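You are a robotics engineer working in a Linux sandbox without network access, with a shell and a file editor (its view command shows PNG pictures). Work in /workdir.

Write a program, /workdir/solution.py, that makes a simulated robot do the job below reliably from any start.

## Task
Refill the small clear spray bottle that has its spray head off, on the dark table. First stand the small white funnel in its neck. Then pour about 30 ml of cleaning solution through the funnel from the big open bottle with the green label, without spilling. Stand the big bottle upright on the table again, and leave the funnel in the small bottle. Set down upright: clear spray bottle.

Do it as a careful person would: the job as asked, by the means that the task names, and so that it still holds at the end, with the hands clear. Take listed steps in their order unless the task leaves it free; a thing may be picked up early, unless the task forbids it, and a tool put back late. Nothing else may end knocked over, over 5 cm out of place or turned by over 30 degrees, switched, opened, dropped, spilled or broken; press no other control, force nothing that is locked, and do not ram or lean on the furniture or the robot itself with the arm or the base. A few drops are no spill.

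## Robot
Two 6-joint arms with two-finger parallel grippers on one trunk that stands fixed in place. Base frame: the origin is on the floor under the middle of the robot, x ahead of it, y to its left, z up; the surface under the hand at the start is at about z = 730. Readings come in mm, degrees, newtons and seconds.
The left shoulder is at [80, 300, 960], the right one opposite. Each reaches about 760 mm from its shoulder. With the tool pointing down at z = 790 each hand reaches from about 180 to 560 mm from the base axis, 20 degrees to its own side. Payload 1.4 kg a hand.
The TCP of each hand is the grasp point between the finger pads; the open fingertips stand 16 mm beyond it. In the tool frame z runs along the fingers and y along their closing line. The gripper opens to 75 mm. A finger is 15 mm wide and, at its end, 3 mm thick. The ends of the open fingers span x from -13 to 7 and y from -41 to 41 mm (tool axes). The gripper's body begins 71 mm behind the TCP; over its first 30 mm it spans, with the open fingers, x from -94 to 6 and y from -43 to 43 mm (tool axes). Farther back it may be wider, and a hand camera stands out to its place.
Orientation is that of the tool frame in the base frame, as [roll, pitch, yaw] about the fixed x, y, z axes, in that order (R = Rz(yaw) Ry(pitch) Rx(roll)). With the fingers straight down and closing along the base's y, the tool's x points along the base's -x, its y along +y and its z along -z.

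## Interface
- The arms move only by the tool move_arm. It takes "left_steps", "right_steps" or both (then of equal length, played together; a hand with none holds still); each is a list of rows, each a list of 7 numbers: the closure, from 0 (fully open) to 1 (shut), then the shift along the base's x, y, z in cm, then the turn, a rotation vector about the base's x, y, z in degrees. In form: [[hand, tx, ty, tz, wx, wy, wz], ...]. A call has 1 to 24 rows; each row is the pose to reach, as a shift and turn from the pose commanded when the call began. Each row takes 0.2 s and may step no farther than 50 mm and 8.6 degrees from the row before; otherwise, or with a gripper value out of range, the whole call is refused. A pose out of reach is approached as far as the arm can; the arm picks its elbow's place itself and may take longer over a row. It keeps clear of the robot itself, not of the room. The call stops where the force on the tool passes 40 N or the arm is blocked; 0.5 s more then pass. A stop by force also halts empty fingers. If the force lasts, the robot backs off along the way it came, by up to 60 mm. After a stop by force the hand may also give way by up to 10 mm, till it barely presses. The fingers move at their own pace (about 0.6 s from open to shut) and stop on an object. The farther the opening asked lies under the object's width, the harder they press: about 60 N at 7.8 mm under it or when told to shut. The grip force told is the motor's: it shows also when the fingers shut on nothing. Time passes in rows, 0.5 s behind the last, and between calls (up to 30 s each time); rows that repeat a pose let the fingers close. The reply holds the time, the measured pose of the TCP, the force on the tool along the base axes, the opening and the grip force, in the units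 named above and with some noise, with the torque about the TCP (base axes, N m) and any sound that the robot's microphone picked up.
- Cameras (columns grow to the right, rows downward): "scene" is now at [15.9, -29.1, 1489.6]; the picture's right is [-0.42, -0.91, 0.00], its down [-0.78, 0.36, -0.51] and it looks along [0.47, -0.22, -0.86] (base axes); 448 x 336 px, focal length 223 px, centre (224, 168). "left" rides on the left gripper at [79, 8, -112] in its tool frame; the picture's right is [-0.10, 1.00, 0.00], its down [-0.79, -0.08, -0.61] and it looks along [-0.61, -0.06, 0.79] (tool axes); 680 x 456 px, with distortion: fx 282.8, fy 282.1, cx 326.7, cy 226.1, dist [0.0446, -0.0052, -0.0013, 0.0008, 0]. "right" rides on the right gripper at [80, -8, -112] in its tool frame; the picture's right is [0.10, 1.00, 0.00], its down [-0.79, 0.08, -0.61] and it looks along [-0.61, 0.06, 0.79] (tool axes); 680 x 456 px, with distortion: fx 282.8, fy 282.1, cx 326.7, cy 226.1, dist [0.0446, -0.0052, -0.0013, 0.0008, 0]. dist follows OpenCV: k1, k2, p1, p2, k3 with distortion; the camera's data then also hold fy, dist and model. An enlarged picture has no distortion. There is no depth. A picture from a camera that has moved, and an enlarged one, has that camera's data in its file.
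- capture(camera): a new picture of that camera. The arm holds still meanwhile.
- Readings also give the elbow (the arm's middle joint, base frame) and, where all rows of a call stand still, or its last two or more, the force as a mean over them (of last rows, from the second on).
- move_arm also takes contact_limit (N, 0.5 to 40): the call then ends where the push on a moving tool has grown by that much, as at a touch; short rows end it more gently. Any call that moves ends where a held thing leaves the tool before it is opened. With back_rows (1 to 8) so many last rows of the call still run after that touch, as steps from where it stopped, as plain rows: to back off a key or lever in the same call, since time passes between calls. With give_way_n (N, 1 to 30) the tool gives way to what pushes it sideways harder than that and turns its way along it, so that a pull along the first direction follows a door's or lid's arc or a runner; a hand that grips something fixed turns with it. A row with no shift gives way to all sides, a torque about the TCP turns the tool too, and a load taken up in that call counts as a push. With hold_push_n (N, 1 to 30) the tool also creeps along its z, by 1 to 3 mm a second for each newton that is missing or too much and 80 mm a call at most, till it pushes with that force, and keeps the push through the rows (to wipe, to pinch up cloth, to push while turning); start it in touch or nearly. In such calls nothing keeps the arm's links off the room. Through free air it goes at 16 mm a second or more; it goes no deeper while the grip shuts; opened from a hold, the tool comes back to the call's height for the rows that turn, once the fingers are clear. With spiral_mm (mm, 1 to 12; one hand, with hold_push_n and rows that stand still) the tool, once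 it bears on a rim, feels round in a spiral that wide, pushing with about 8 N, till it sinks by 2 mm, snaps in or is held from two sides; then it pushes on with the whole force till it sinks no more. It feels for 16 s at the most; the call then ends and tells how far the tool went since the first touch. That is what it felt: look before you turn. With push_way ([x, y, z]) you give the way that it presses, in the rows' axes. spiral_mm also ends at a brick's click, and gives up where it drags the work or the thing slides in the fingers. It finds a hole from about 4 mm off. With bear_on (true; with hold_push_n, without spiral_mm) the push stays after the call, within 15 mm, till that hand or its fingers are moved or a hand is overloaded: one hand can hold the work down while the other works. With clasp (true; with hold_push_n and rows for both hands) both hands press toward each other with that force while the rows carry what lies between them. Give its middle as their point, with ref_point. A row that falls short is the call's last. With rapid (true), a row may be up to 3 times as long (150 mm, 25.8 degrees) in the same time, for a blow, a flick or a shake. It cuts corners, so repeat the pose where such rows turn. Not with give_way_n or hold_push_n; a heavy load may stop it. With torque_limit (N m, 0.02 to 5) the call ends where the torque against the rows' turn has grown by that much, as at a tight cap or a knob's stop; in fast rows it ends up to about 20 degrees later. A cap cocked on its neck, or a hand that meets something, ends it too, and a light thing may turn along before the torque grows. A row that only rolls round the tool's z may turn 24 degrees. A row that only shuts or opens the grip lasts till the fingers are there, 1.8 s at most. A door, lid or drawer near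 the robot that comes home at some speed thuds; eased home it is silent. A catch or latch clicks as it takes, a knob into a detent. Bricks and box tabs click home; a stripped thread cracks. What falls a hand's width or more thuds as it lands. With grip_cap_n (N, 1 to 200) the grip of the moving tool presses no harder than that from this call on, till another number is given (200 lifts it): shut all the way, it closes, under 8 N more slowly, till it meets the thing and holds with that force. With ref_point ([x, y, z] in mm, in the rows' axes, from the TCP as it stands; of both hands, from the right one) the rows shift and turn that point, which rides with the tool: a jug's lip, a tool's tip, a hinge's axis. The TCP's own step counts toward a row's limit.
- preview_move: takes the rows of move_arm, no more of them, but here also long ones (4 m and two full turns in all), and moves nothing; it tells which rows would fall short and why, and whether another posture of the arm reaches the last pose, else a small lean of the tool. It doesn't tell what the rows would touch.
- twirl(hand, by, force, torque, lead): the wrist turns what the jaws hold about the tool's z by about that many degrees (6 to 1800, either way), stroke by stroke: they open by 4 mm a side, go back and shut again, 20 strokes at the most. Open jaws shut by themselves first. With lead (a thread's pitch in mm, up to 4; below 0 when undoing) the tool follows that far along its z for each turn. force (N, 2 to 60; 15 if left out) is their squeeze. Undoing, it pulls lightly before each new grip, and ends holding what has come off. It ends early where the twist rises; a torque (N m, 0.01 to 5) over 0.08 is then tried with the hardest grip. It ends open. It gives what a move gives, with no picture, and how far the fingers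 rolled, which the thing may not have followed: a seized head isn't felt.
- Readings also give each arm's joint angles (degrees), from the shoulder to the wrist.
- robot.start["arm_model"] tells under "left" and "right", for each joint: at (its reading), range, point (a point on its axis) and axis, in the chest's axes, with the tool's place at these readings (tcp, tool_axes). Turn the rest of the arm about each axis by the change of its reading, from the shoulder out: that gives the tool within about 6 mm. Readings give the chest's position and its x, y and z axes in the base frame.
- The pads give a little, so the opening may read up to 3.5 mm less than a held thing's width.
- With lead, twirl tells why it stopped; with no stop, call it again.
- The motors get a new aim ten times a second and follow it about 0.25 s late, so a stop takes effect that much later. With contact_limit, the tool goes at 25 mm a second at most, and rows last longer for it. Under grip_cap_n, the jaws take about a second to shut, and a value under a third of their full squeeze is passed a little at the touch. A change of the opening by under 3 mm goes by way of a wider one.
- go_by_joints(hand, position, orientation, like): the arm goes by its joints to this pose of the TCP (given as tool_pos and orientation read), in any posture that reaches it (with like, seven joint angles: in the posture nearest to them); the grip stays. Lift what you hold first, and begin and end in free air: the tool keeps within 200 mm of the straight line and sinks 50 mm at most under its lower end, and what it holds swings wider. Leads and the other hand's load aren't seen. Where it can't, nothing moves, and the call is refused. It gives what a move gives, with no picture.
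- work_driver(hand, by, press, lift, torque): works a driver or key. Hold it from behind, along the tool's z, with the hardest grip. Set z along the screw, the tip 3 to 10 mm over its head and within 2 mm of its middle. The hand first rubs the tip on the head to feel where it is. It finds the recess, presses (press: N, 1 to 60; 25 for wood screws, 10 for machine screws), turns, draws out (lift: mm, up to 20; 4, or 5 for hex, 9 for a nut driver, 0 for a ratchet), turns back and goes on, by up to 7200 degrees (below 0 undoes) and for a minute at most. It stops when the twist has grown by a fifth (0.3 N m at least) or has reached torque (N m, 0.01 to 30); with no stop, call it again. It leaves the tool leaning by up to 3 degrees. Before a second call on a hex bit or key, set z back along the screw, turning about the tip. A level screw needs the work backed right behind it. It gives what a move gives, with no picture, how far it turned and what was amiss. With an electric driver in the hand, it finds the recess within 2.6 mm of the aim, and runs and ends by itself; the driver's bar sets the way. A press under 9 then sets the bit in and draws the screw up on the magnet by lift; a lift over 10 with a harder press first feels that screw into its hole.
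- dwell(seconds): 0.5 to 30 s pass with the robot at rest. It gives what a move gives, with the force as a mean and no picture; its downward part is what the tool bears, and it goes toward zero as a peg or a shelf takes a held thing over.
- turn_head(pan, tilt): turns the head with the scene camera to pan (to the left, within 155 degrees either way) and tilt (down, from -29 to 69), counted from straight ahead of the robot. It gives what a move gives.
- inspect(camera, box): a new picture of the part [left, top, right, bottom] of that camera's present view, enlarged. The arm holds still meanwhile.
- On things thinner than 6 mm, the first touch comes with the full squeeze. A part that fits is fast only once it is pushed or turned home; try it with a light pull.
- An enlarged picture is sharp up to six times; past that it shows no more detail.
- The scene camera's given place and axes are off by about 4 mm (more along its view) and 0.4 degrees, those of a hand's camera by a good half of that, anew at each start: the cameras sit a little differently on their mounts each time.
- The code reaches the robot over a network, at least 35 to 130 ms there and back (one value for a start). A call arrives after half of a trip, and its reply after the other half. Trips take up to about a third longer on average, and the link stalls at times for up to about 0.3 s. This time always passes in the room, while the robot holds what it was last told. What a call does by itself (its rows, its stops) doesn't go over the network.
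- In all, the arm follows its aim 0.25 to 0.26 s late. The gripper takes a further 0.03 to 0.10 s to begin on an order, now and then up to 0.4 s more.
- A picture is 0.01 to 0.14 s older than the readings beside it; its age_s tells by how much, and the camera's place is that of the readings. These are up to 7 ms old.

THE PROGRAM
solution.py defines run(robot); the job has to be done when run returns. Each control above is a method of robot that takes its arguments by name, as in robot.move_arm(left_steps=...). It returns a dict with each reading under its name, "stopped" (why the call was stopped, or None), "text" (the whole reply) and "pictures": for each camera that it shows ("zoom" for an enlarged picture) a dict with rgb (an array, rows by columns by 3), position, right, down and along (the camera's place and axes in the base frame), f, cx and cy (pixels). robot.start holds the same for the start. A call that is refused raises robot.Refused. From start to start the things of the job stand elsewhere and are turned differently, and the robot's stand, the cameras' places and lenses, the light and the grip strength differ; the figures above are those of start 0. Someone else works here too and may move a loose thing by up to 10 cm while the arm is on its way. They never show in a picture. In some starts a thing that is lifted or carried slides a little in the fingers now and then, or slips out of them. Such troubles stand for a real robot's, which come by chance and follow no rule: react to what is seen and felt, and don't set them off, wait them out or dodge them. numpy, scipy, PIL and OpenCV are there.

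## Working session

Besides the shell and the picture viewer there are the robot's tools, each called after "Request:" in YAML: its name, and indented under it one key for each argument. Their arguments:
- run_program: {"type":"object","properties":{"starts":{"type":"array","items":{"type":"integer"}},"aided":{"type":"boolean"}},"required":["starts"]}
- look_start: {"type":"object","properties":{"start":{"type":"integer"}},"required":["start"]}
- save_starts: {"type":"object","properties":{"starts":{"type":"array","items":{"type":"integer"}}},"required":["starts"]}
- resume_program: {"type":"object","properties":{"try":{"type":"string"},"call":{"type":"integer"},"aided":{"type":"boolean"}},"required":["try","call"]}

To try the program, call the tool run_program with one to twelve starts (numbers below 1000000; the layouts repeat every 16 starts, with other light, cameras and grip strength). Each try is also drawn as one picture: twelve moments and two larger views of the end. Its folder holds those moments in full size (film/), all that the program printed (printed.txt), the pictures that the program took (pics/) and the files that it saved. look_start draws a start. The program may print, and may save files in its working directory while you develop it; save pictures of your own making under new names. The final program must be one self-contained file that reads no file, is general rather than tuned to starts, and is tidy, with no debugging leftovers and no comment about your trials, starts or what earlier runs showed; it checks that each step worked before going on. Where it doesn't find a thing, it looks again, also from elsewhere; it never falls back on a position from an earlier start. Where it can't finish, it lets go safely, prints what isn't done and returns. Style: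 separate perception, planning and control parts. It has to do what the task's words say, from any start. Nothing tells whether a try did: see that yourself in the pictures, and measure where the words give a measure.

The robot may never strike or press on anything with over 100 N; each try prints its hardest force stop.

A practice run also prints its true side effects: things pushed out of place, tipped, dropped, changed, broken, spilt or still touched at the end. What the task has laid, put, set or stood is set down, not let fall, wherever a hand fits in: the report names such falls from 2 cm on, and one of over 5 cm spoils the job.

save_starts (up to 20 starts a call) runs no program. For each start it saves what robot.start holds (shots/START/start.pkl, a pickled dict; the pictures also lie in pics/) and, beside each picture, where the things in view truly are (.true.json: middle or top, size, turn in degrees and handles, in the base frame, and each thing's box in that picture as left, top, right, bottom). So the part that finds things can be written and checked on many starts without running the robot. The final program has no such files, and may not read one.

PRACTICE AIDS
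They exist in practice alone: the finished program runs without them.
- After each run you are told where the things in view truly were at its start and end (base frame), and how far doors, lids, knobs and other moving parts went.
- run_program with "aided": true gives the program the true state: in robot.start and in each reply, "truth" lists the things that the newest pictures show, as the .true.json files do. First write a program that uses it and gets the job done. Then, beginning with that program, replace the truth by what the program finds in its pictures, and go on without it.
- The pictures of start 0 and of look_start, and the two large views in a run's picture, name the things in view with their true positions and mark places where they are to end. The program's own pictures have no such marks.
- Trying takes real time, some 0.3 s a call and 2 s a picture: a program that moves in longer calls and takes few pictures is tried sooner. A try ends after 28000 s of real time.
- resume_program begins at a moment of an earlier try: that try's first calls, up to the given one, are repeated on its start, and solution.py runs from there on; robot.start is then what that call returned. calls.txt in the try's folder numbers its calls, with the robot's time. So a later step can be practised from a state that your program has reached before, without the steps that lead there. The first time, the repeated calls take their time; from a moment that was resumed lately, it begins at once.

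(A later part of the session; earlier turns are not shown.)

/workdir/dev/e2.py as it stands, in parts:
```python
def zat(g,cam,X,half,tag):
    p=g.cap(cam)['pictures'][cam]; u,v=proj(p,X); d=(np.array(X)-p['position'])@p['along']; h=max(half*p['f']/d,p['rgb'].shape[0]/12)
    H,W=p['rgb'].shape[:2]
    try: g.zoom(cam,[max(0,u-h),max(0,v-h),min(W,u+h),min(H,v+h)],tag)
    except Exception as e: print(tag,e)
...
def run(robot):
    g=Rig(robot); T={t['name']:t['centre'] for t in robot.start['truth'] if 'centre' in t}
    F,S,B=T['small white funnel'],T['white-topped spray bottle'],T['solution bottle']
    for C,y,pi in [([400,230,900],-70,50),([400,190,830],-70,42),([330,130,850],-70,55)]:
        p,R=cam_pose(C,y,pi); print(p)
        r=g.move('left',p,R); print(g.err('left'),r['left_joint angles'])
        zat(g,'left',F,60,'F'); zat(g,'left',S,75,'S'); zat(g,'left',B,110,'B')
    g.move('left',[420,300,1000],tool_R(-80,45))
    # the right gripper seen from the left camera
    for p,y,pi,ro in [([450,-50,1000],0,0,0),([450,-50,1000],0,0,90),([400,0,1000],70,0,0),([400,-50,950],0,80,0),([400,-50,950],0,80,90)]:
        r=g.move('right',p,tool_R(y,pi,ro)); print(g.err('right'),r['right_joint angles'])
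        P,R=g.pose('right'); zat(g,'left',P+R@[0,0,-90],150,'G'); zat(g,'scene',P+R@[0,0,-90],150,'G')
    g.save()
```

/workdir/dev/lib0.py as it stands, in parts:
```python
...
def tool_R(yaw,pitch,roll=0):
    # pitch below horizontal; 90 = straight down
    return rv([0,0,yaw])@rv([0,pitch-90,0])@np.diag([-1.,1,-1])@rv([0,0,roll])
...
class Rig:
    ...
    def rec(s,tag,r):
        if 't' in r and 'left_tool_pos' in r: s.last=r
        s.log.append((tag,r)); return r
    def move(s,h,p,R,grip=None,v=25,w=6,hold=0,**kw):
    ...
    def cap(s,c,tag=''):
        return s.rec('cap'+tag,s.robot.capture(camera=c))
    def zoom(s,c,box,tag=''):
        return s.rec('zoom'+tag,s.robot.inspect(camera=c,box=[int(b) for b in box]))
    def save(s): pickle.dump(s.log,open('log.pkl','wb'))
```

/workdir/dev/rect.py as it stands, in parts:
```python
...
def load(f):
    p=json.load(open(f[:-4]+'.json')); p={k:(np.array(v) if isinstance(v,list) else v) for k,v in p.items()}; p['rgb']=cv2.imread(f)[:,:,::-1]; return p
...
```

View /workdir/dev/m.png

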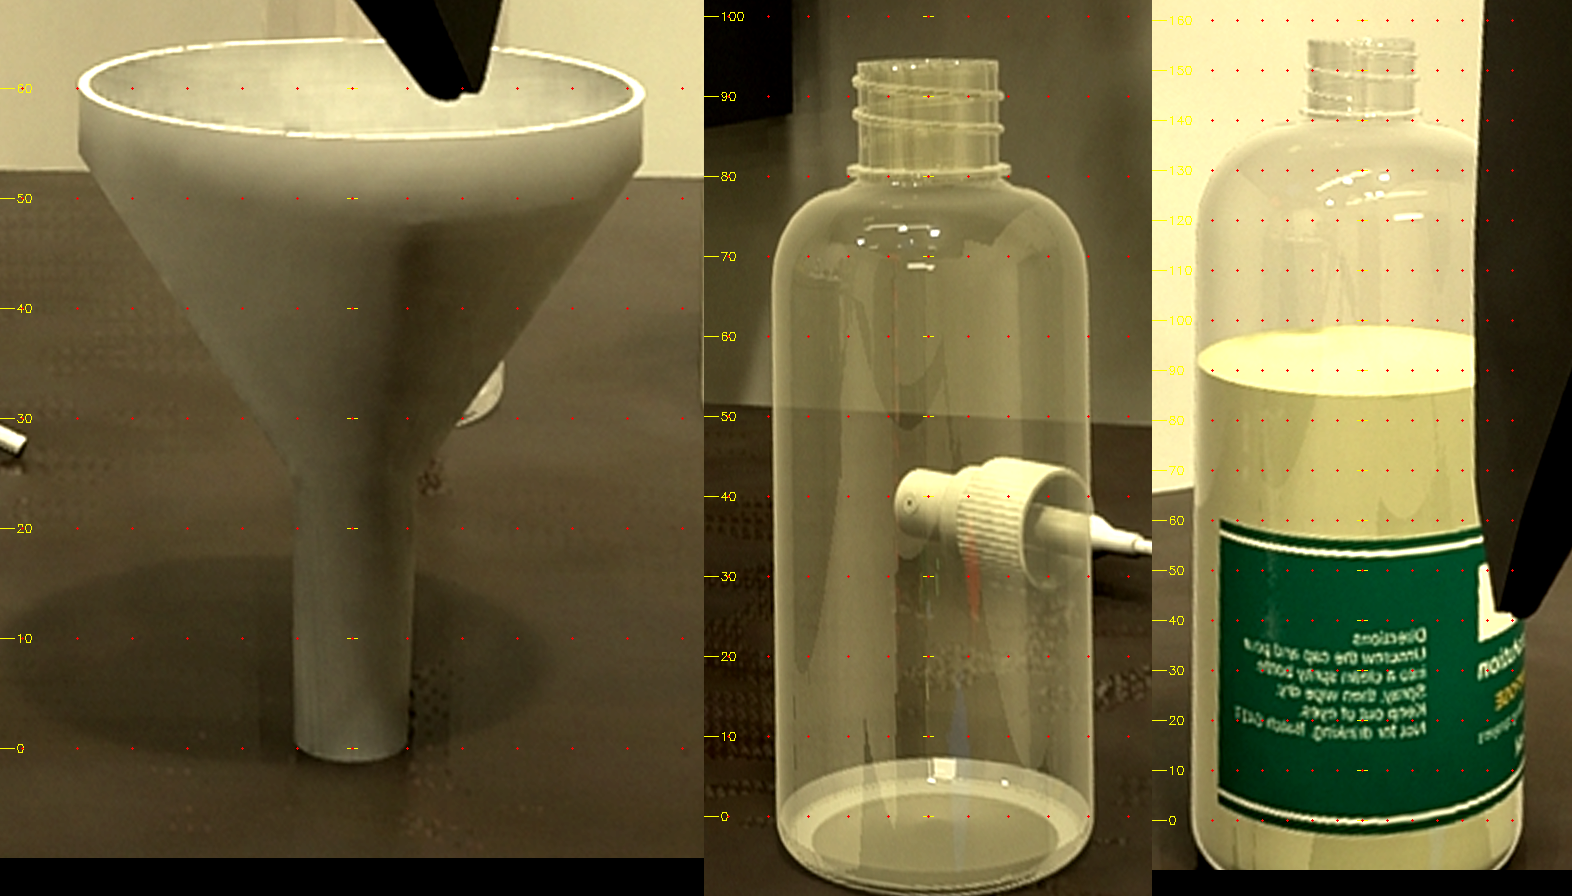

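```bash
cd /workdir; mkdir -p src; cat > src/a_head.py <<'E'
"""Stand the funnel in the open spray bottle and pour 30 ml of solution through it.

Units are millimetres and degrees; places are in the robot's base frame.
The file has four parts: perception, planning, control and the job itself.
"""
from dataclasses import dataclass

import cv2
import numpy as np
from scipy import ndimage
from scipy.spatial.transform import Rotation

TABLE_Z = 730.0
UP = np.array([0.0, 0.0, 1.0])


def unit(v):
    v = np.asarray(v, float)
    return v / np.maximum(np.linalg.norm(v, axis=-1, keepdims=True), 1e-9)


def turn(vector):
    """Rotation matrix of a rotation vector."""
    return Rotation.from_rotvec(np.asarray(vector, float), degrees=True).as_matrix()


def turn_vector(matrix):
    return Rotation.from_matrix(matrix).as_rotvec(degrees=True)


def turn_between(a, b):
    """Rotation vector of the shortest turn that takes direction a to direction b."""
    return unit(np.cross(a, b)) * angle_between(a, b)


def angle_between(a, b):
    return float(np.degrees(np.arctan2(np.linalg.norm(np.cross(a, b)), np.dot(a, b))))


def heading(yaw):
    return np.array([np.cos(np.radians(yaw)), np.sin(np.radians(yaw)), 0.0])


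def yaw_of(v):
    return float(np.degrees(np.arctan2(v[1], v[0])))


def across(axis):
    """Two unit vectors square to an axis and to each other."""
    first = unit(np.cross(axis, np.eye(3)[np.argmin(np.abs(axis))]))
    return first, np.cross(axis, first)


@dataclass
class Pose:
    """A rigid frame: its origin and its axes (columns)."""
    p: np.ndarray
    R: np.ndarray

    def out(self, local):
        return np.asarray(local, float) @ self.R.T + self.p

    def into(self, point):
        return (np.asarray(point, float) - self.p) @ self.R

    def shifted(self, shift):
        return Pose(self.p + shift, self.R)

    def turned(self, vector, about):
        R = turn(vector)
        return Pose(about + R @ (self.p - about), R @ self.R)

    def toward(self, other, part):
        return Pose(self.p + part * (other.p - self.p), turn(part * turn_vector(other.R @ self.R.T)) @ self.R)


@dataclass
class Place:
    """Where a round thing is: the middle of its foot and the way of its axis."""
    foot: np.ndarray
    axis: np.ndarray

    def at(self, height):
        return self.foot + height * self.axis

    def out_of(self, frame):
        return Place(frame.out(self.foot), frame.R @ self.axis)

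    def into(self, frame):
        return Place(frame.into(self.foot), self.axis @ frame.R)


def standing(xy):
    return Place(np.array([xy[0], xy[1], TABLE_Z]), UP)


def tool_axes(yaw, pitch):
    """Axes of a tool that heads along yaw and points down by pitch, its fingers level."""
    return turn([0, 0, yaw]) @ turn([0, pitch - 90, 0]) @ np.diag([-1.0, 1.0, -1.0])
E
cat > src/b_fit.py <<'E'


# ======================================================================================
# Perception
# ======================================================================================

class View:
    """An enlarged (and so undistorted) picture with its camera."""

    def __init__(self, picture):
        self.rgb = np.asarray(picture["rgb"], np.float32)
        self.size = self.rgb.shape[1::-1]
        axes = np.array([picture["right"], picture["down"], picture["along"]], float).T
        self.frame = Pose(np.array(picture["position"], float), Rotation.from_matrix(axes).as_matrix())
        self.f = float(picture["f"])
        self.centre = np.array([picture["cx"], picture["cy"]], float) - 0.5
        self.hidden = np.zeros(self.rgb.shape[:2], np.uint8)
        self._tones = {}

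    def project(self, points):
        local = self.frame.into(points)
        return self.centre + self.f * local[..., :2] / np.maximum(local[..., 2:], 1.0)

    def ray(self, pixels):
        flat = (np.asarray(pixels, float) - self.centre) / self.f
        return unit(np.concatenate([flat, np.ones_like(flat[..., :1])], -1) @ self.frame.R.T)

    def on_level(self, pixels, z):
        ray = self.ray(pixels)
        return self.frame.p + ray * ((z - self.frame.p[2]) / np.minimum(ray[..., 2:], -1e-3))

    def scale(self, point):
        """Pixels to the millimetre at a point."""
        return self.f / max(self.frame.into(point)[2], 1.0)

    def hide(self, points, margin=0.0):
        """Marks the hull of some points as covered by something else."""
        local = self.frame.into(points)
        points = points[local[:, 2] > 15]
        if len(points) > 2:
            hull = cv2.convexHull(np.clip(self.project(points), -2e4, 2e4).astype(np.int32))
            cv2.fillConvexPoly(self.hidden, hull, 1)
            width = int(2 * margin * self.scale(points.mean(0)))
            if width > 0:
                cv2.polylines(self.hidden, [hull], True, 1, width)

    def sees(self, pixels, border=2):
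        inside = np.all((pixels >= border) & (pixels <= np.array(self.size) - 1 - border), -1)
        return inside & (sample(self.hidden, pixels, cv2.INTER_NEAREST) == 0)

    def tones(self, blur):
        """Log brightness and the green-to-red tint, in which the table is lowest."""
        if blur not in self._tones:
            logs = np.log(cv2.GaussianBlur(self.rgb, (0, 0), blur) + 12)
            self._tones[blur] = np.dstack([logs @ np.float32([0.25, 0.65, 0.1]), logs[..., 1] - logs[..., 0]])
        return self._tones[blur]


def sample(image, pixels, method=cv2.INTER_LINEAR):
    """Values of an image at an array of pixel places."""
    flat = np.asarray(pixels, np.float32).reshape(-1, 2)
    padded = np.pad(flat, ((0, 1024 - len(flat) % 1024), (0, 0))).reshape(-1, 1024, 2)
    values = cv2.remap(image, padded, None, method, borderMode=cv2.BORDER_REPLICATE)
    return values.reshape(-1, *image.shape[2:])[:len(flat)].reshape(np.shape(pixels)[:-1] + image.shape[2:])


def bottle_profile(radius, heel, shoulder, neck_radius, neck_foot):
    """(radius, height) along a bottle's body: round heel, straight wall, round shoulder."""
    angles = np.radians(np.linspace(0, 90, 9))
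    foot = np.c_[radius - heel + heel * np.sin(angles), heel - heel * np.cos(angles)][::2]
    top = np.c_[neck_radius + (radius - neck_radius) * np.cos(angles), shoulder + (neck_foot - shoulder) * np.sin(angles)]
    return np.vstack([foot, top])


@dataclass
class Shape:
    """A round thing as convex parts, each a list of (radius, height), and rings that show."""
    name: str
    parts: list
    rings: list
    opaque: bool = False

    def __post_init__(self):
        self.parts = [np.array(part, float) for part in self.parts]
        self.radius, self.height = np.vstack(self.parts).max(0)

    def surface(self, place, profile=None, count=72):
        profile = np.vstack(self.parts) if profile is None else np.asarray(profile, float)
        first, second = across(place.axis)
        angles = np.linspace(0, 2 * np.pi, count, endpoint=False)[:, None]
        spokes = np.cos(angles) * first + np.sin(angles) * second
        return (place.foot + profile[:, None, :1] * spokes + profile[:, None, 1:] * place.axis).reshape(-1, 3)

    def outline(self, view, place, count=160):
        """Points of the edges that the thing shows in a view, with their outward normals there."""
        loops = []
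        for profile in self.parts + [[ring] for ring in self.rings]:
            points = self.surface(place, profile)
            pixels = view.project(points)
            hull = cv2.convexHull(pixels.astype(np.float32), returnPoints=False)[:, 0]
            loops.append((points[np.r_[hull, hull[0]]], pixels[np.r_[hull, hull[0]]]))
        step = sum(np.linalg.norm(np.diff(pixels, axis=0), axis=1).sum() for _, pixels in loops) / count
        margin = 0.5 * view.scale(place.foot)
        all_points, all_normals = [], []
        for index, (points, pixels) in enumerate(loops):
            sides = np.diff(pixels, axis=0)
            run = np.r_[0, np.cumsum(np.linalg.norm(sides, axis=1))]
            marks = np.arange(0, run[-1], max(step, 1e-3))
            side = np.searchsorted(run, marks, "right") - 1
            part = ((marks - run[side]) / np.maximum(run[side + 1] - run[side], 1e-9))[:, None]
            spots = points[side] * (1 - part) + points[side + 1] * part
            normals = unit(sides[side][:, ::-1] * [1, -1])
            keep = np.ones(len(spots), bool)
            for other, (_, border) in enumerate(loops[:len(self.parts)]):
                if other == index:
                    continue
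                depth = depth_inside(border, view.project(spots))
                if index >= len(self.parts):
                    keep &= np.abs(depth) > margin
                elif self.opaque or other > index:
                    keep &= depth < -margin
                else:
                    keep &= (depth < -margin) | ((spots - place.foot) @ place.axis > self.parts[index][0, 1] + 1)
            all_points.append(spots[keep])
            all_normals.append(normals[keep])
        return np.vstack(all_points), np.vstack(all_normals)


def depth_inside(border, pixels):
    """How far pixels lie inside a closed convex border (below zero outside)."""
    normals = unit(np.diff(border, axis=0)[:, ::-1] * [1, -1])
    return np.min(np.sum(border[:-1] * normals, 1) - pixels @ normals.T, axis=1)


FUNNEL = Shape("funnel", [[(5.2, 0), (5.5, 24)], [(5.5, 24), (26, 54), (26, 60)]], [(26, 60)], opaque=True)
SMALL = Shape("spray bottle", [bottle_profile(19, 3, 68, 8.7, 79.3), [(8.7, 81), (8.7, 94)]], [(18, 1.5)])
BIG = Shape("solution bottle", [bottle_profile(32, 4, 119, 10.5, 139.5), [(10.5, 142), (10.5, 155.5)]], [])
CAPPED = Shape("capped bottle", [bottle_profile(16, 3, 69, 8.5, 78), [(10.5, 80), (10.5, 93), (5.5, 113)]], [(15, 1.5)])


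def edge_strength(slope, blur):
    """How much a change of tones, per pixel outward, looks like a thing's border: 0 to 1."""
    bright, tint = -slope[..., 0] * blur, -slope[..., 1] * blur
    step = np.maximum(bright, -0.5 * bright) + 1.5 * np.clip(tint, -0.005, 0.03)
    step = np.maximum(step, 0)
    return step ** 2 / (step ** 2 + 0.045 ** 2), step


def search(view, shape, guess, reach, distances=(1.0,)):
    """Slides a thing's outline over a view, up to reach from a guess. Returns the best place."""
    middle = guess.at(shape.height / 2)
    shrink = min(1.0, 1.1 / view.scale(middle))
    tones = cv2.resize(view.tones(0.8 / shrink), None, fx=shrink, fy=shrink, interpolation=cv2.INTER_AREA)
    slopes = np.stack(np.gradient(tones, axis=(1, 0)), -1)
    free = cv2.resize(view.hidden, tones.shape[1::-1], interpolation=cv2.INTER_NEAREST) == 0
    ways = [heading(yaw)[:2] for yaw in range(0, 360, 20)]
    span = int(reach * view.scale(middle) * shrink) + 1
    neutral = 0.3
    maps = [np.pad(np.where(free, cv2.dilate(edge_strength(slopes @ way.astype(np.float32), 1.0)[0], np.ones((2, 2))), neutral),
                   2 * span, constant_values=neutral) for way in ways]
    best = (-1.0, guess)
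    for distance in distances:
        place = Place(guess.foot + (distance - 1) * (middle - view.frame.p), guess.axis)
        points, normals = shape.outline(view, place, 110)
        pixels = np.round((view.project(points) + 0.5) * shrink).astype(int) + span
        total = np.zeros((2 * span + 1, 2 * span + 1), np.float32)
        for (u, v), way in zip(pixels, np.argmax(normals @ np.transpose(ways), 1)):
            window = maps[way][max(v, 0):v + 2 * span + 1, max(u, 0):u + 2 * span + 1]
            total += window if window.shape == total.shape and min(u, v) >= 0 else neutral
        v, u = np.unravel_index(np.argmax(total), total.shape)
        if total[v, u] / len(points) > best[0]:
            shift = np.array([u - span, v - span, 0]) / shrink / view.scale(place.at(shape.height / 2))
            best = (total[v, u] / len(points), Place(place.foot + view.frame.R @ shift, guess.axis))
    return best[1]


@dataclass
class Sighting:
    """A fitted place, the share of the outline in sight and the share of that found as edges."""
    place: Place
    seen: float
    match: float


def fit(view, shape, start, prior, shift_sd, tilt_sd, loose=2.5):
    """Moves a thing's outline from start onto the edges of a view, held weakly to a prior place."""
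    place = start
    stiffness = 1 / np.r_[np.broadcast_to(shift_sd, 3), np.radians([tilt_sd] * 3)] ** 2
    scale = view.scale(start.at(shape.height / 2))
    seen = match = 0.0
    for width in np.r_[np.geomspace(max(loose * scale, 1.5), 1.0, 9), 0.8, 0.8]:
        points, normals = shape.outline(view, place)
        pixels = view.project(points)
        keep = view.sees(pixels)
        seen = keep.mean()
        if keep.sum() < 15:
            return Sighting(place, seen, 0.0)
        points, normals, pixels = points[keep], normals[keep], pixels[keep]
        offsets, strength = edges_along(view, pixels, normals, width)
        likely = strength * np.exp(-0.5 * (offsets / width) ** 2)
        chosen = np.argmax(likely, 1)[:, None]
        miss = np.take_along_axis(offsets, chosen, 1)[:, 0]
        weight = np.take_along_axis(likely, chosen, 1)[:, 0]
        match = float(np.mean(np.max(np.minimum(2 * strength, 1) * (np.abs(offsets) < max(1.0, 0.35 * scale)), 1)))
        local = view.frame.into(points)
        pull = np.c_[normals, -np.sum(normals * local[:, :2], 1) / local[:, 2]] * (view.f / local[:, 2:])
        pull = pull @ view.frame.R.T
        middle = place.at(shape.height / 2)
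        jacobian = np.c_[pull, np.cross(points - middle, pull)]
        weight = weight / (1.5 * width) ** 2
        back = np.r_[prior.at(shape.height / 2) - middle, np.cross(place.axis, prior.axis)]
        step = np.linalg.solve((jacobian.T * weight) @ jacobian + np.diag(stiffness),
                               jacobian.T @ (weight * miss) + stiffness * back)
        axis = turn(np.degrees(step[3:])) @ place.axis
        place = Place(middle + step[:3] - axis * shape.height / 2, axis)
    return Sighting(place, float(seen), match)


def edges_along(view, pixels, normals, width):
    """Edges on lines through pixels along normals: their offsets and strengths (0 between edges)."""
    blur = 0.8 if width < 3 else 1.6
    steps = np.arange(-np.ceil(2.5 * width) - 2, np.ceil(2.5 * width) + 3)
    sideways = normals[:, ::-1] * [1, -1]
    lines = pixels[:, None] + steps[:, None] * normals[:, None]
    tones = sum(sample(view.tones(blur), lines + side * sideways[:, None]) for side in (-1.5, 0, 1.5)) / 3
    strength, step = edge_strength(np.gradient(tones, axis=1), blur + 0.4)
    before, here, after = step[:, :-2], step[:, 1:-1], step[:, 2:]
    peak = (here >= before) & (here > after) & view.sees(lines[:, 1:-1], 0)
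    offsets = steps[1:-1] + np.clip(0.5 * (before - after) / np.minimum(before - 2 * here + after, -1e-9), -0.5, 0.5)
    return offsets, strength[:, 1:-1] * peak
E
cat > dev/vis.py <<'E'
import json,pickle,glob,os,sys,time
exec(''.join(open(f).read() for f in sorted(glob.glob('/workdir/src/[a-y]_*.py'))))
np.set_printoptions(suppress=True,precision=2,linewidth=200)
def loadpic(f):
    p=json.load(open(f[:-4]+'.json')); p['rgb']=cv2.imread(f)[:,:,::-1]; return p
def draw(view,items,gain=1.6,label=''):
    im=np.clip(view.rgb[:,:,::-1]*gain,0,255).astype('u1').copy()
    im[view.hidden>0]=im[view.hidden>0]//2+np.uint8([40,0,0])
    for shape,place,col in items:
        P,N=shape.outline(view,place)
        for u in view.project(P):
            if np.abs(u).max()<3000: cv2.circle(im,(int(u[0]*16),int(u[1]*16)),14,col,-1,cv2.LINE_AA,4)
    cv2.putText(im,label,(3,14),0,0.5,(0,255,255),1)
    return im
def mont(ims,cols,w=600,out='/workdir/dev/m.png'):
    h=int(max(i.shape[0]*w/i.shape[1] for i in ims)); r=[]
    for i in ims:
        i=cv2.resize(i,(w,int(i.shape[0]*w/i.shape[1])),interpolation=cv2.INTER_AREA if i.shape[1]>w else cv2.INTER_CUBIC); r.append(np.pad(i,((0,h-i.shape[0]),(0,0),(0,0))))
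    while len(r)%cols: r.append(np.zeros_like(r[0]))
    cv2.imwrite(out,np.vstack([np.hstack(r[i:i+cols]) for i in range(0,len(r),cols)]))
E
cat > dev/t1.py <<'E'
exec(open('/workdir/dev/vis.py').read())
T=[(FUNNEL,(412,-72)),(SMALL,(318,-72)),(BIG,(583,-88))]
fs=sorted(glob.glob('runs/002_start0/pics/*zoom.png'))+sorted(glob.glob('runs/004_start0/pics/*zoom.png'))[:6]
ims=[]
for i,f in enumerate(fs):
    v=View(loadpic(f)); sh,xy=T[i%3]; g=standing(xy); t=time.time()
    s=search(v,sh,g,30,(0.94,0.97,1,1.03,1.06)); t1=time.time()
    r=fit(v,sh,s,g,15,4) if i>2 else fit(v,sh,s,g,(15,15,3),0.5)
    print(f[-12:],sh.name,r.place.foot-g.foot,np.degrees(r.place.axis[:2]),round(r.seen,2),round(r.match,2),round(t1-t,2),round(time.time()-t1,2))
    ims.append(draw(v,[(sh,r.place,(0,0,255))]))
mont(ims[:6]+ims[7:8]+ims[9:14],3,640)
E
python3 dev/t1.py
```

```text
001_zoom.png funnel [-0.2   2.36  3.37] [-0.32 -0.25] 1.0 0.92 0.28 0.08
002_zoom.png spray bottle [0.33 2.61 2.62] [ 0.17 -0.19] 1.0 0.86 0.15 0.06
003_zoom.png solution bottle [ 3.15  1.26 -1.74] [-0.28 -0.24] 1.0 0.95 0.24 0.07
004_zoom.png funnel [-30.04  -1.3   -6.36] [2.86 0.06] 1.0 0.97 0.16 0.07
005_zoom.png spray bottle [-29.88   6.03   4.04] [2.48 1.99] 1.0 0.72 0.12 0.08
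006_zoom.png solution bottle [-30.14 -10.27 -15.85] [1.95 1.07] 1.0 0.89 0.19 0.07
007_zoom.png funnel [-2.59 12.15  8.08] [-1.14 -1.25] 1.0 0.62 0.16 0.07
008_zoom.png spray bottle [-0.24  8.53  4.95] [-1.67 -1.1 ] 1.0 0.53 0.11 0.07
009_zoom.png solution bottle [ 4.16 23.23  2.92] [ 0.36 -0.78] 1.0 0.42 0.2 0.07
003_zoom.png funnel [-3.97  4.   -8.59] [ 0.98 -0.75] 1.0 0.98 0.1 0.08
005_zoom.png spray bottle [-3.24  8.28 -4.74] [2.26 3.53] 1.0 0.8 0.13 0.08
007_zoom.png solution bottle [ -3.36  -5.69 -13.11] [ 0.85 -0.43] 1.0 0.53 0.2 0.06
011_zoom.png funnel [ 0.45  2.57 -9.39] [ 0.65 -0.74] 1.0 0.9 0.08 0.08
013_zoom.png spray bottle [ 0.3   4.64 -7.51] [2.79 4.28] 1.0 0.74 0.11 0.08
015_zoom.png solution bottle [  0.38  -2.97 -11.45] [ 0.39 -0.41] 1.0 0.49 0.24 0.06
```

View /workdir/dev/m.png

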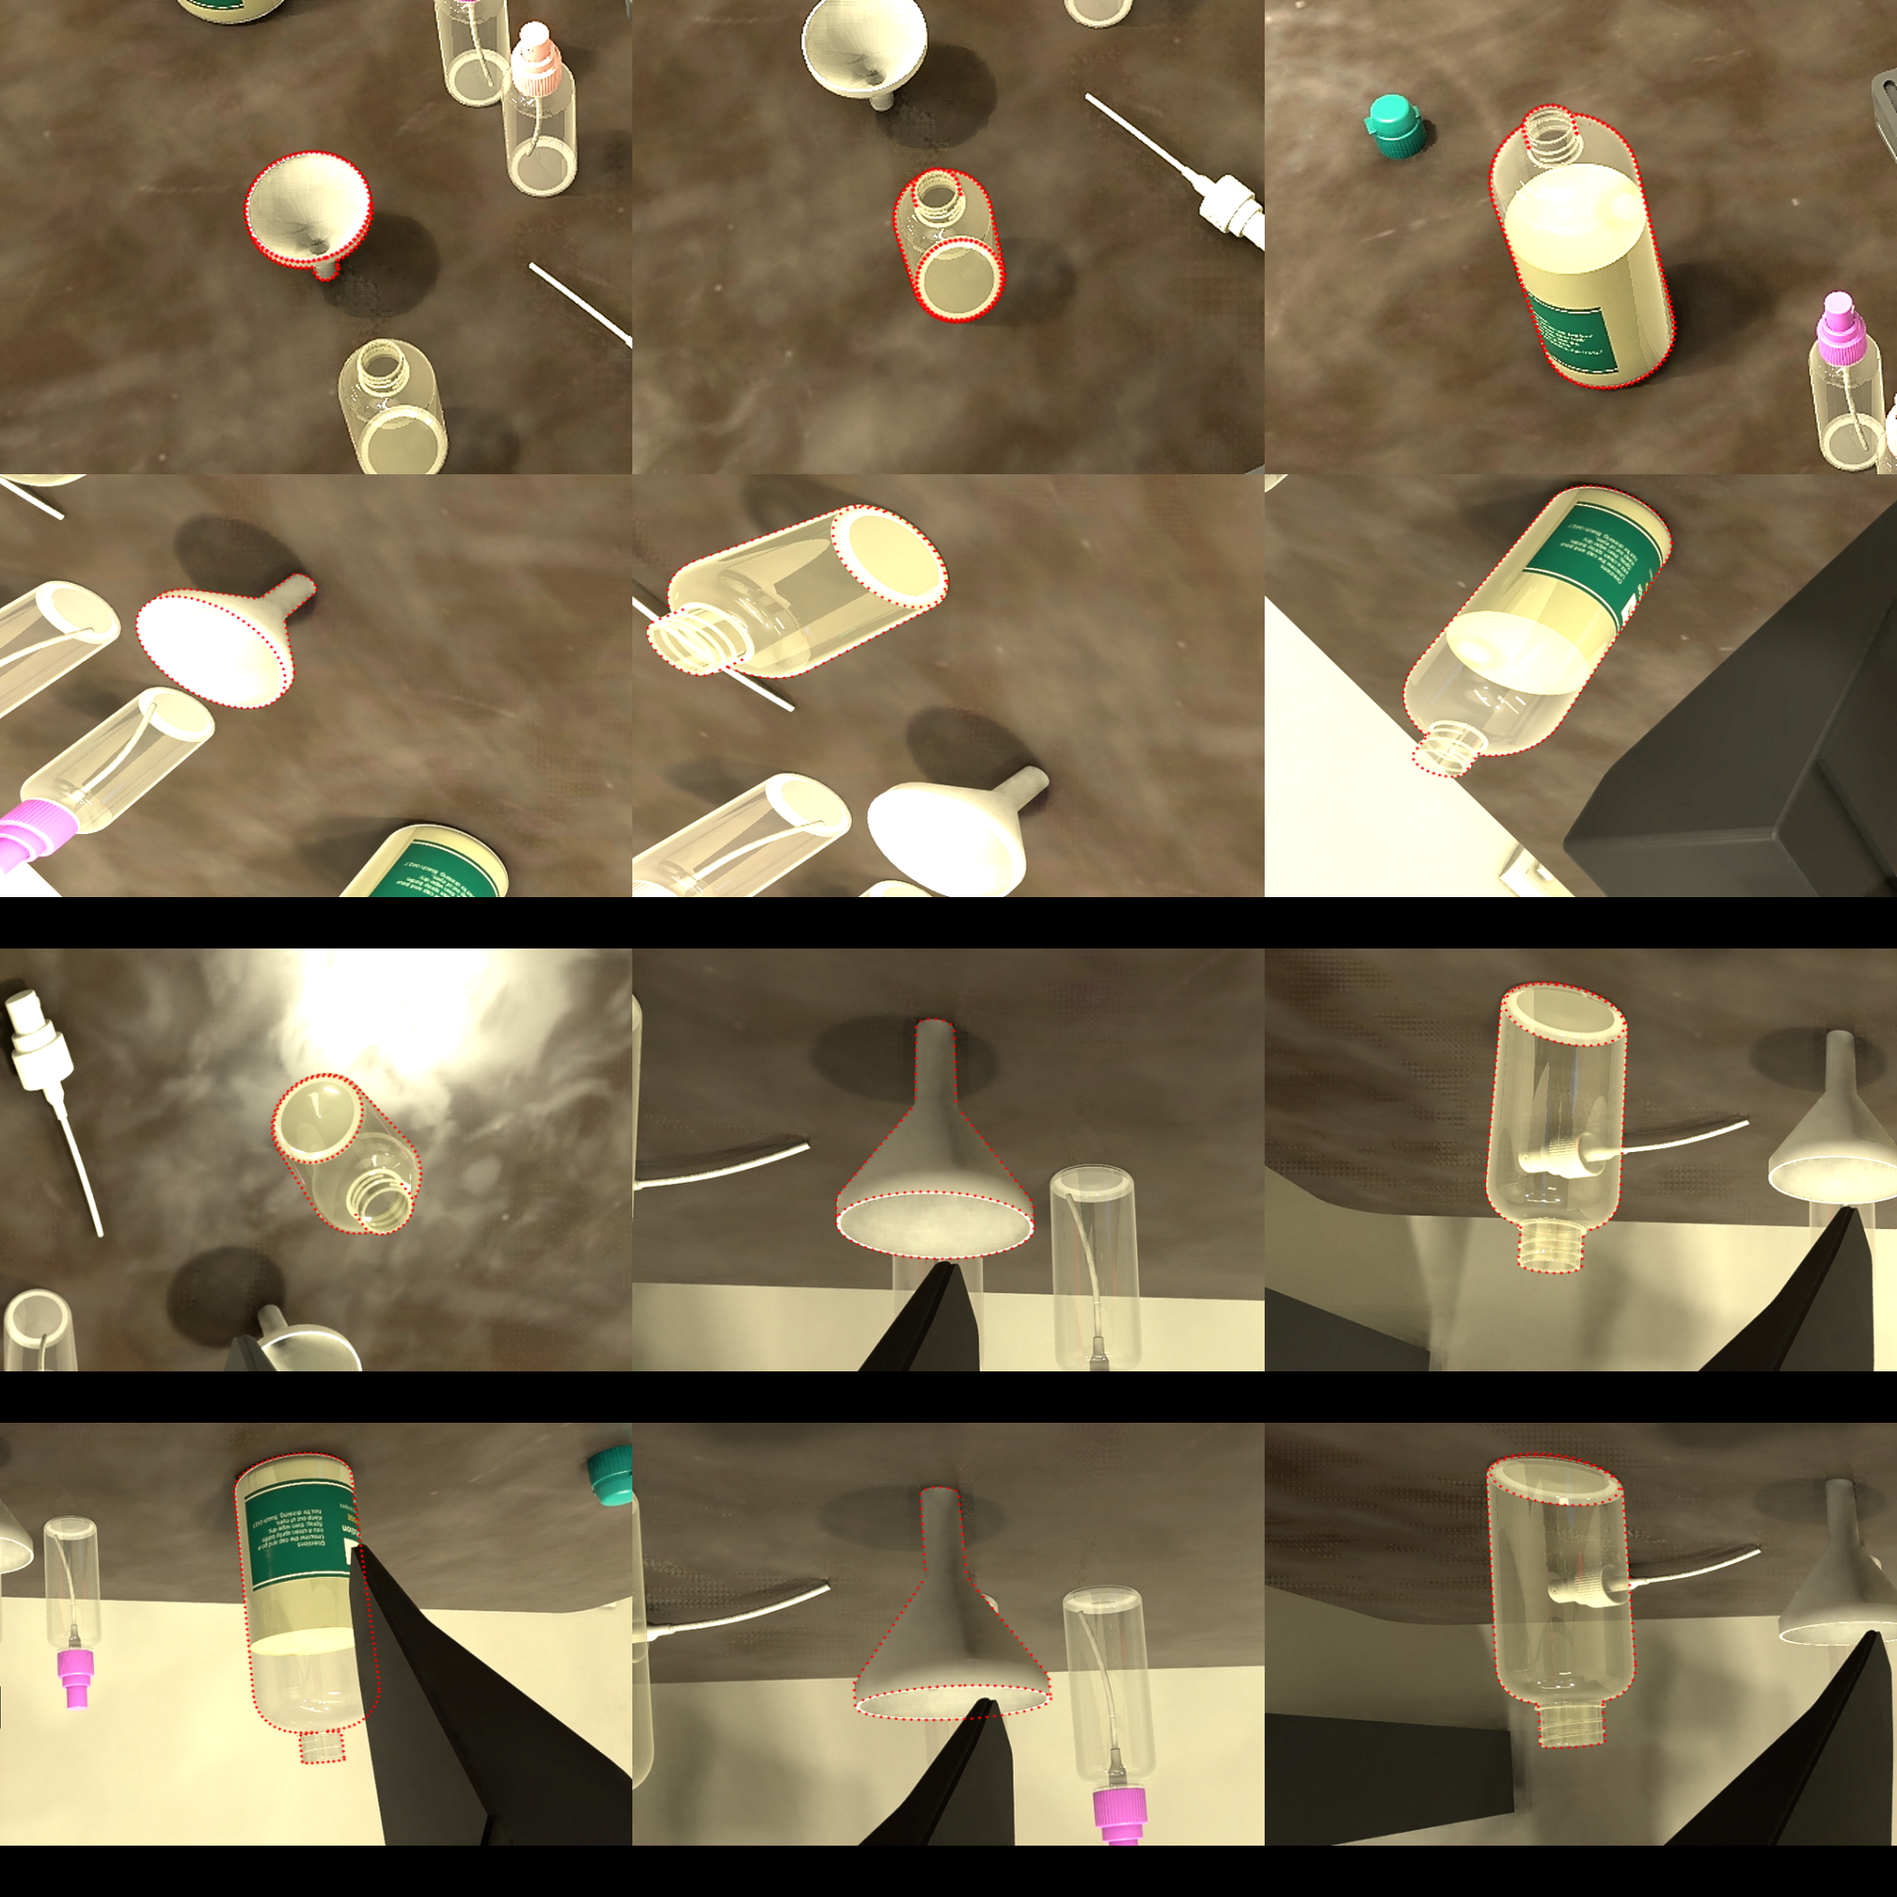

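```bash
cd /workdir; cat > dev/e3.py <<'E'
def run(robot):
    g=Rig(robot)
    for h,y,s in (('right',30,-1),('left',-30,1)):
        p=[450,s*100 if h=='right' else 250,1080];R=tool_R(y,20)
        for c in [0,0.4,0.8,1.0,0]:
            r=g.move(h,p,R,grip=c,hold=3); print(h,r[h+'_opening'])
            g.cap(h); g.zoom(h,[200,130,450,297])
        g.move(h,[250,s*300,1080],tool_R(0,50))
    for pan,tilt in [(0,69),(-50,69),(-90,50),(-20,40),(40,50)]:
        r=g.rec('head',robot.turn_head(pan=pan,tilt=tilt)); print(r['pictures'].keys(),r['t'],r['head pan, tilt'])
        g.zoom('scene',[0,0,448,336])
    g.save()
E
cat dev/lib0.py dev/e3.py > solution.py
```

```text
(no output)
```

Request:
run_program:
  starts: [0]

```text
start 0: the program ran to its end; ended at 40 s after 42 calls; force stops 0; side effects: none; picture: runs/005_start0/film.png
truly, at the start (base frame, mm): small white funnel middle [412.0, -72.0, 760.0], turned 173.0 degrees; white-topped spray bottle middle [318.0, -72.0, 777.0], turned -176.0 degrees; solution bottle middle [583.0, -88.0, 808.0], turned 130.0 degrees; dark table top [600.0, 292.0, 730.0], turned 180.0 degrees; pink spray button middle [419.0, -181.0, 837.0], slid to -0.0 (shut 0.0, open 5.0); pink spray head middle [419.0, -181.0, 805.0], turned -140.0 degrees; purple spray button middle [476.0, -173.0, 837.0], slid to -0.0 (shut 0.0, open 5.0); white spray button middle [280.0, -197.0, 740.0], slid to -0.0 (shut 0.0, open 5.0); white spray head middle [309.0, -184.0, 740.0], turned 115.0 degrees; purple spray head middle [476.0, -173.0, 805.0], turned -30.0 degrees; pink-topped spray bottle middle [419.0, -181.0, 776.0], turned -140.0 degrees; dip tube of the white head middle [356.0, -164.0, 736.0], turned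 to 0.1 degrees (shut -32.0, open 32.0); dip tube of the pink head middle [422.0, -179.0, 756.0], turned to -0.1 degrees (shut -32.0, open 32.0); purple-topped spray bottle middle [476.0, -173.0, 776.0], turned -30.0 degrees; dip tube of the purple head middle [472.0, -175.0, 756.0], turned to -0.1 degrees (shut -32.0, open 32.0); blue spray button middle [470.0, 650.0, 837.0], slid to -0.0 (shut 0.0, open 5.0)
truly, at the end (base frame, mm): small white funnel middle [412.0, -72.0, 760.0], turned 173.0 degrees; white-topped spray bottle middle [318.0, -72.0, 777.0], turned -176.0 degrees; solution bottle middle [583.0, -88.0, 808.0], turned 130.0 degrees; dark table top [600.0, 292.0, 730.0], turned 180.0 degrees; pink spray button middle [419.0, -181.0, 837.0], slid to -0.0 (shut 0.0, open 5.0); pink spray head middle [419.0, -181.0, 805.0], turned -140.0 degrees; purple spray button middle [476.0, -173.0, 837.0], slid to -0.0 (shut 0.0, open 5.0); white spray head middle [309.0, -184.0, 740.0], turned 115.0 degrees; purple spray head middle [476.0, -173.0, 805.0], turned -30.0 degrees; pink-topped spray bottle middle [419.0, -181.0, 776.0], turned -140.0 degrees; dip tube of the pink head middle [422.0, -179.0, 756.0], turned to -0.1 degrees (shut -32.0, open 32.0); purple-topped spray bottle middle [476.0, -173.0, 776.0], turned -30.0 degrees; dip tube of the purple head middle [472.0, -175.0, 756.0], turned to -0.1 degrees (shut -32.0, open 32.0)
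truly, parts that move: pink spray button slides from 0 (shut) to 5 (open) mm: -0 at the start, -0 to -0 on the way, -0 at the end; purple spray button slides from 0 (shut) to 5 (open) mm: -0 at the start, -0 to -0 on the way, -0 at the end; white spray button slides from 0 (shut) to 5 (open) mm: -0 at the start, -0 to -0 on the way, -0 at the end; dip tube of the white head turns from -32 (shut) to 32 (open) degrees: 0.1 at the start, 0.1 to 0.1 on the way, 0.1 at the end; dip tube of the pink head turns from -32 (shut) to 32 (open) degrees: -0.1 at the start, -0.1 to -0.1 on the way, -0.1 at the end; dip tube of the purple head turns from -32 (shut) to 32 (open) degrees: -0.1 at the start, -0.1 to -0.1 on the way, -0.1 at the end; blue spray button slides from 0 (shut) to 5 (open) mm: -0 at the start, -0 to -0 on the way, -0 at the end
right 75.0
right 45.2
right 14.7
right 0.0
right 74.7
left 75.1
left 44.9
left 15.2
left 0.0
left 75.0
dict_keys([]) 32.2 [-0.1, 68.8]
dict_keys([]) 34.1 [-50.1, 68.8]
dict_keys([]) 35.9 [-89.9, 50.1]
dict_keys([]) 38.0 [-20.0, 40.0]
dict_keys([]) 40.0 [39.9, 50.0]
```

```bash
cd /workdir; cat > dev/t2.py <<'E'
exec(open('/workdir/dev/vis.py').read())
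L=pickle.load(open('runs/005_start0/log.pkl','rb'))
ims=[];last=None
for t,r in L:
    if t=='move': last=r
    for c,p in r['pictures'].items():
        ims.append(np.clip(p['rgb'][:,:,::-1]*1.5,0,255).astype('u1'))
mont([ims[0],ims[1],ims[5],ims[4]]+ims[20:25],3,672)
E
python3 dev/t2.py
```

```text
(no output)
```

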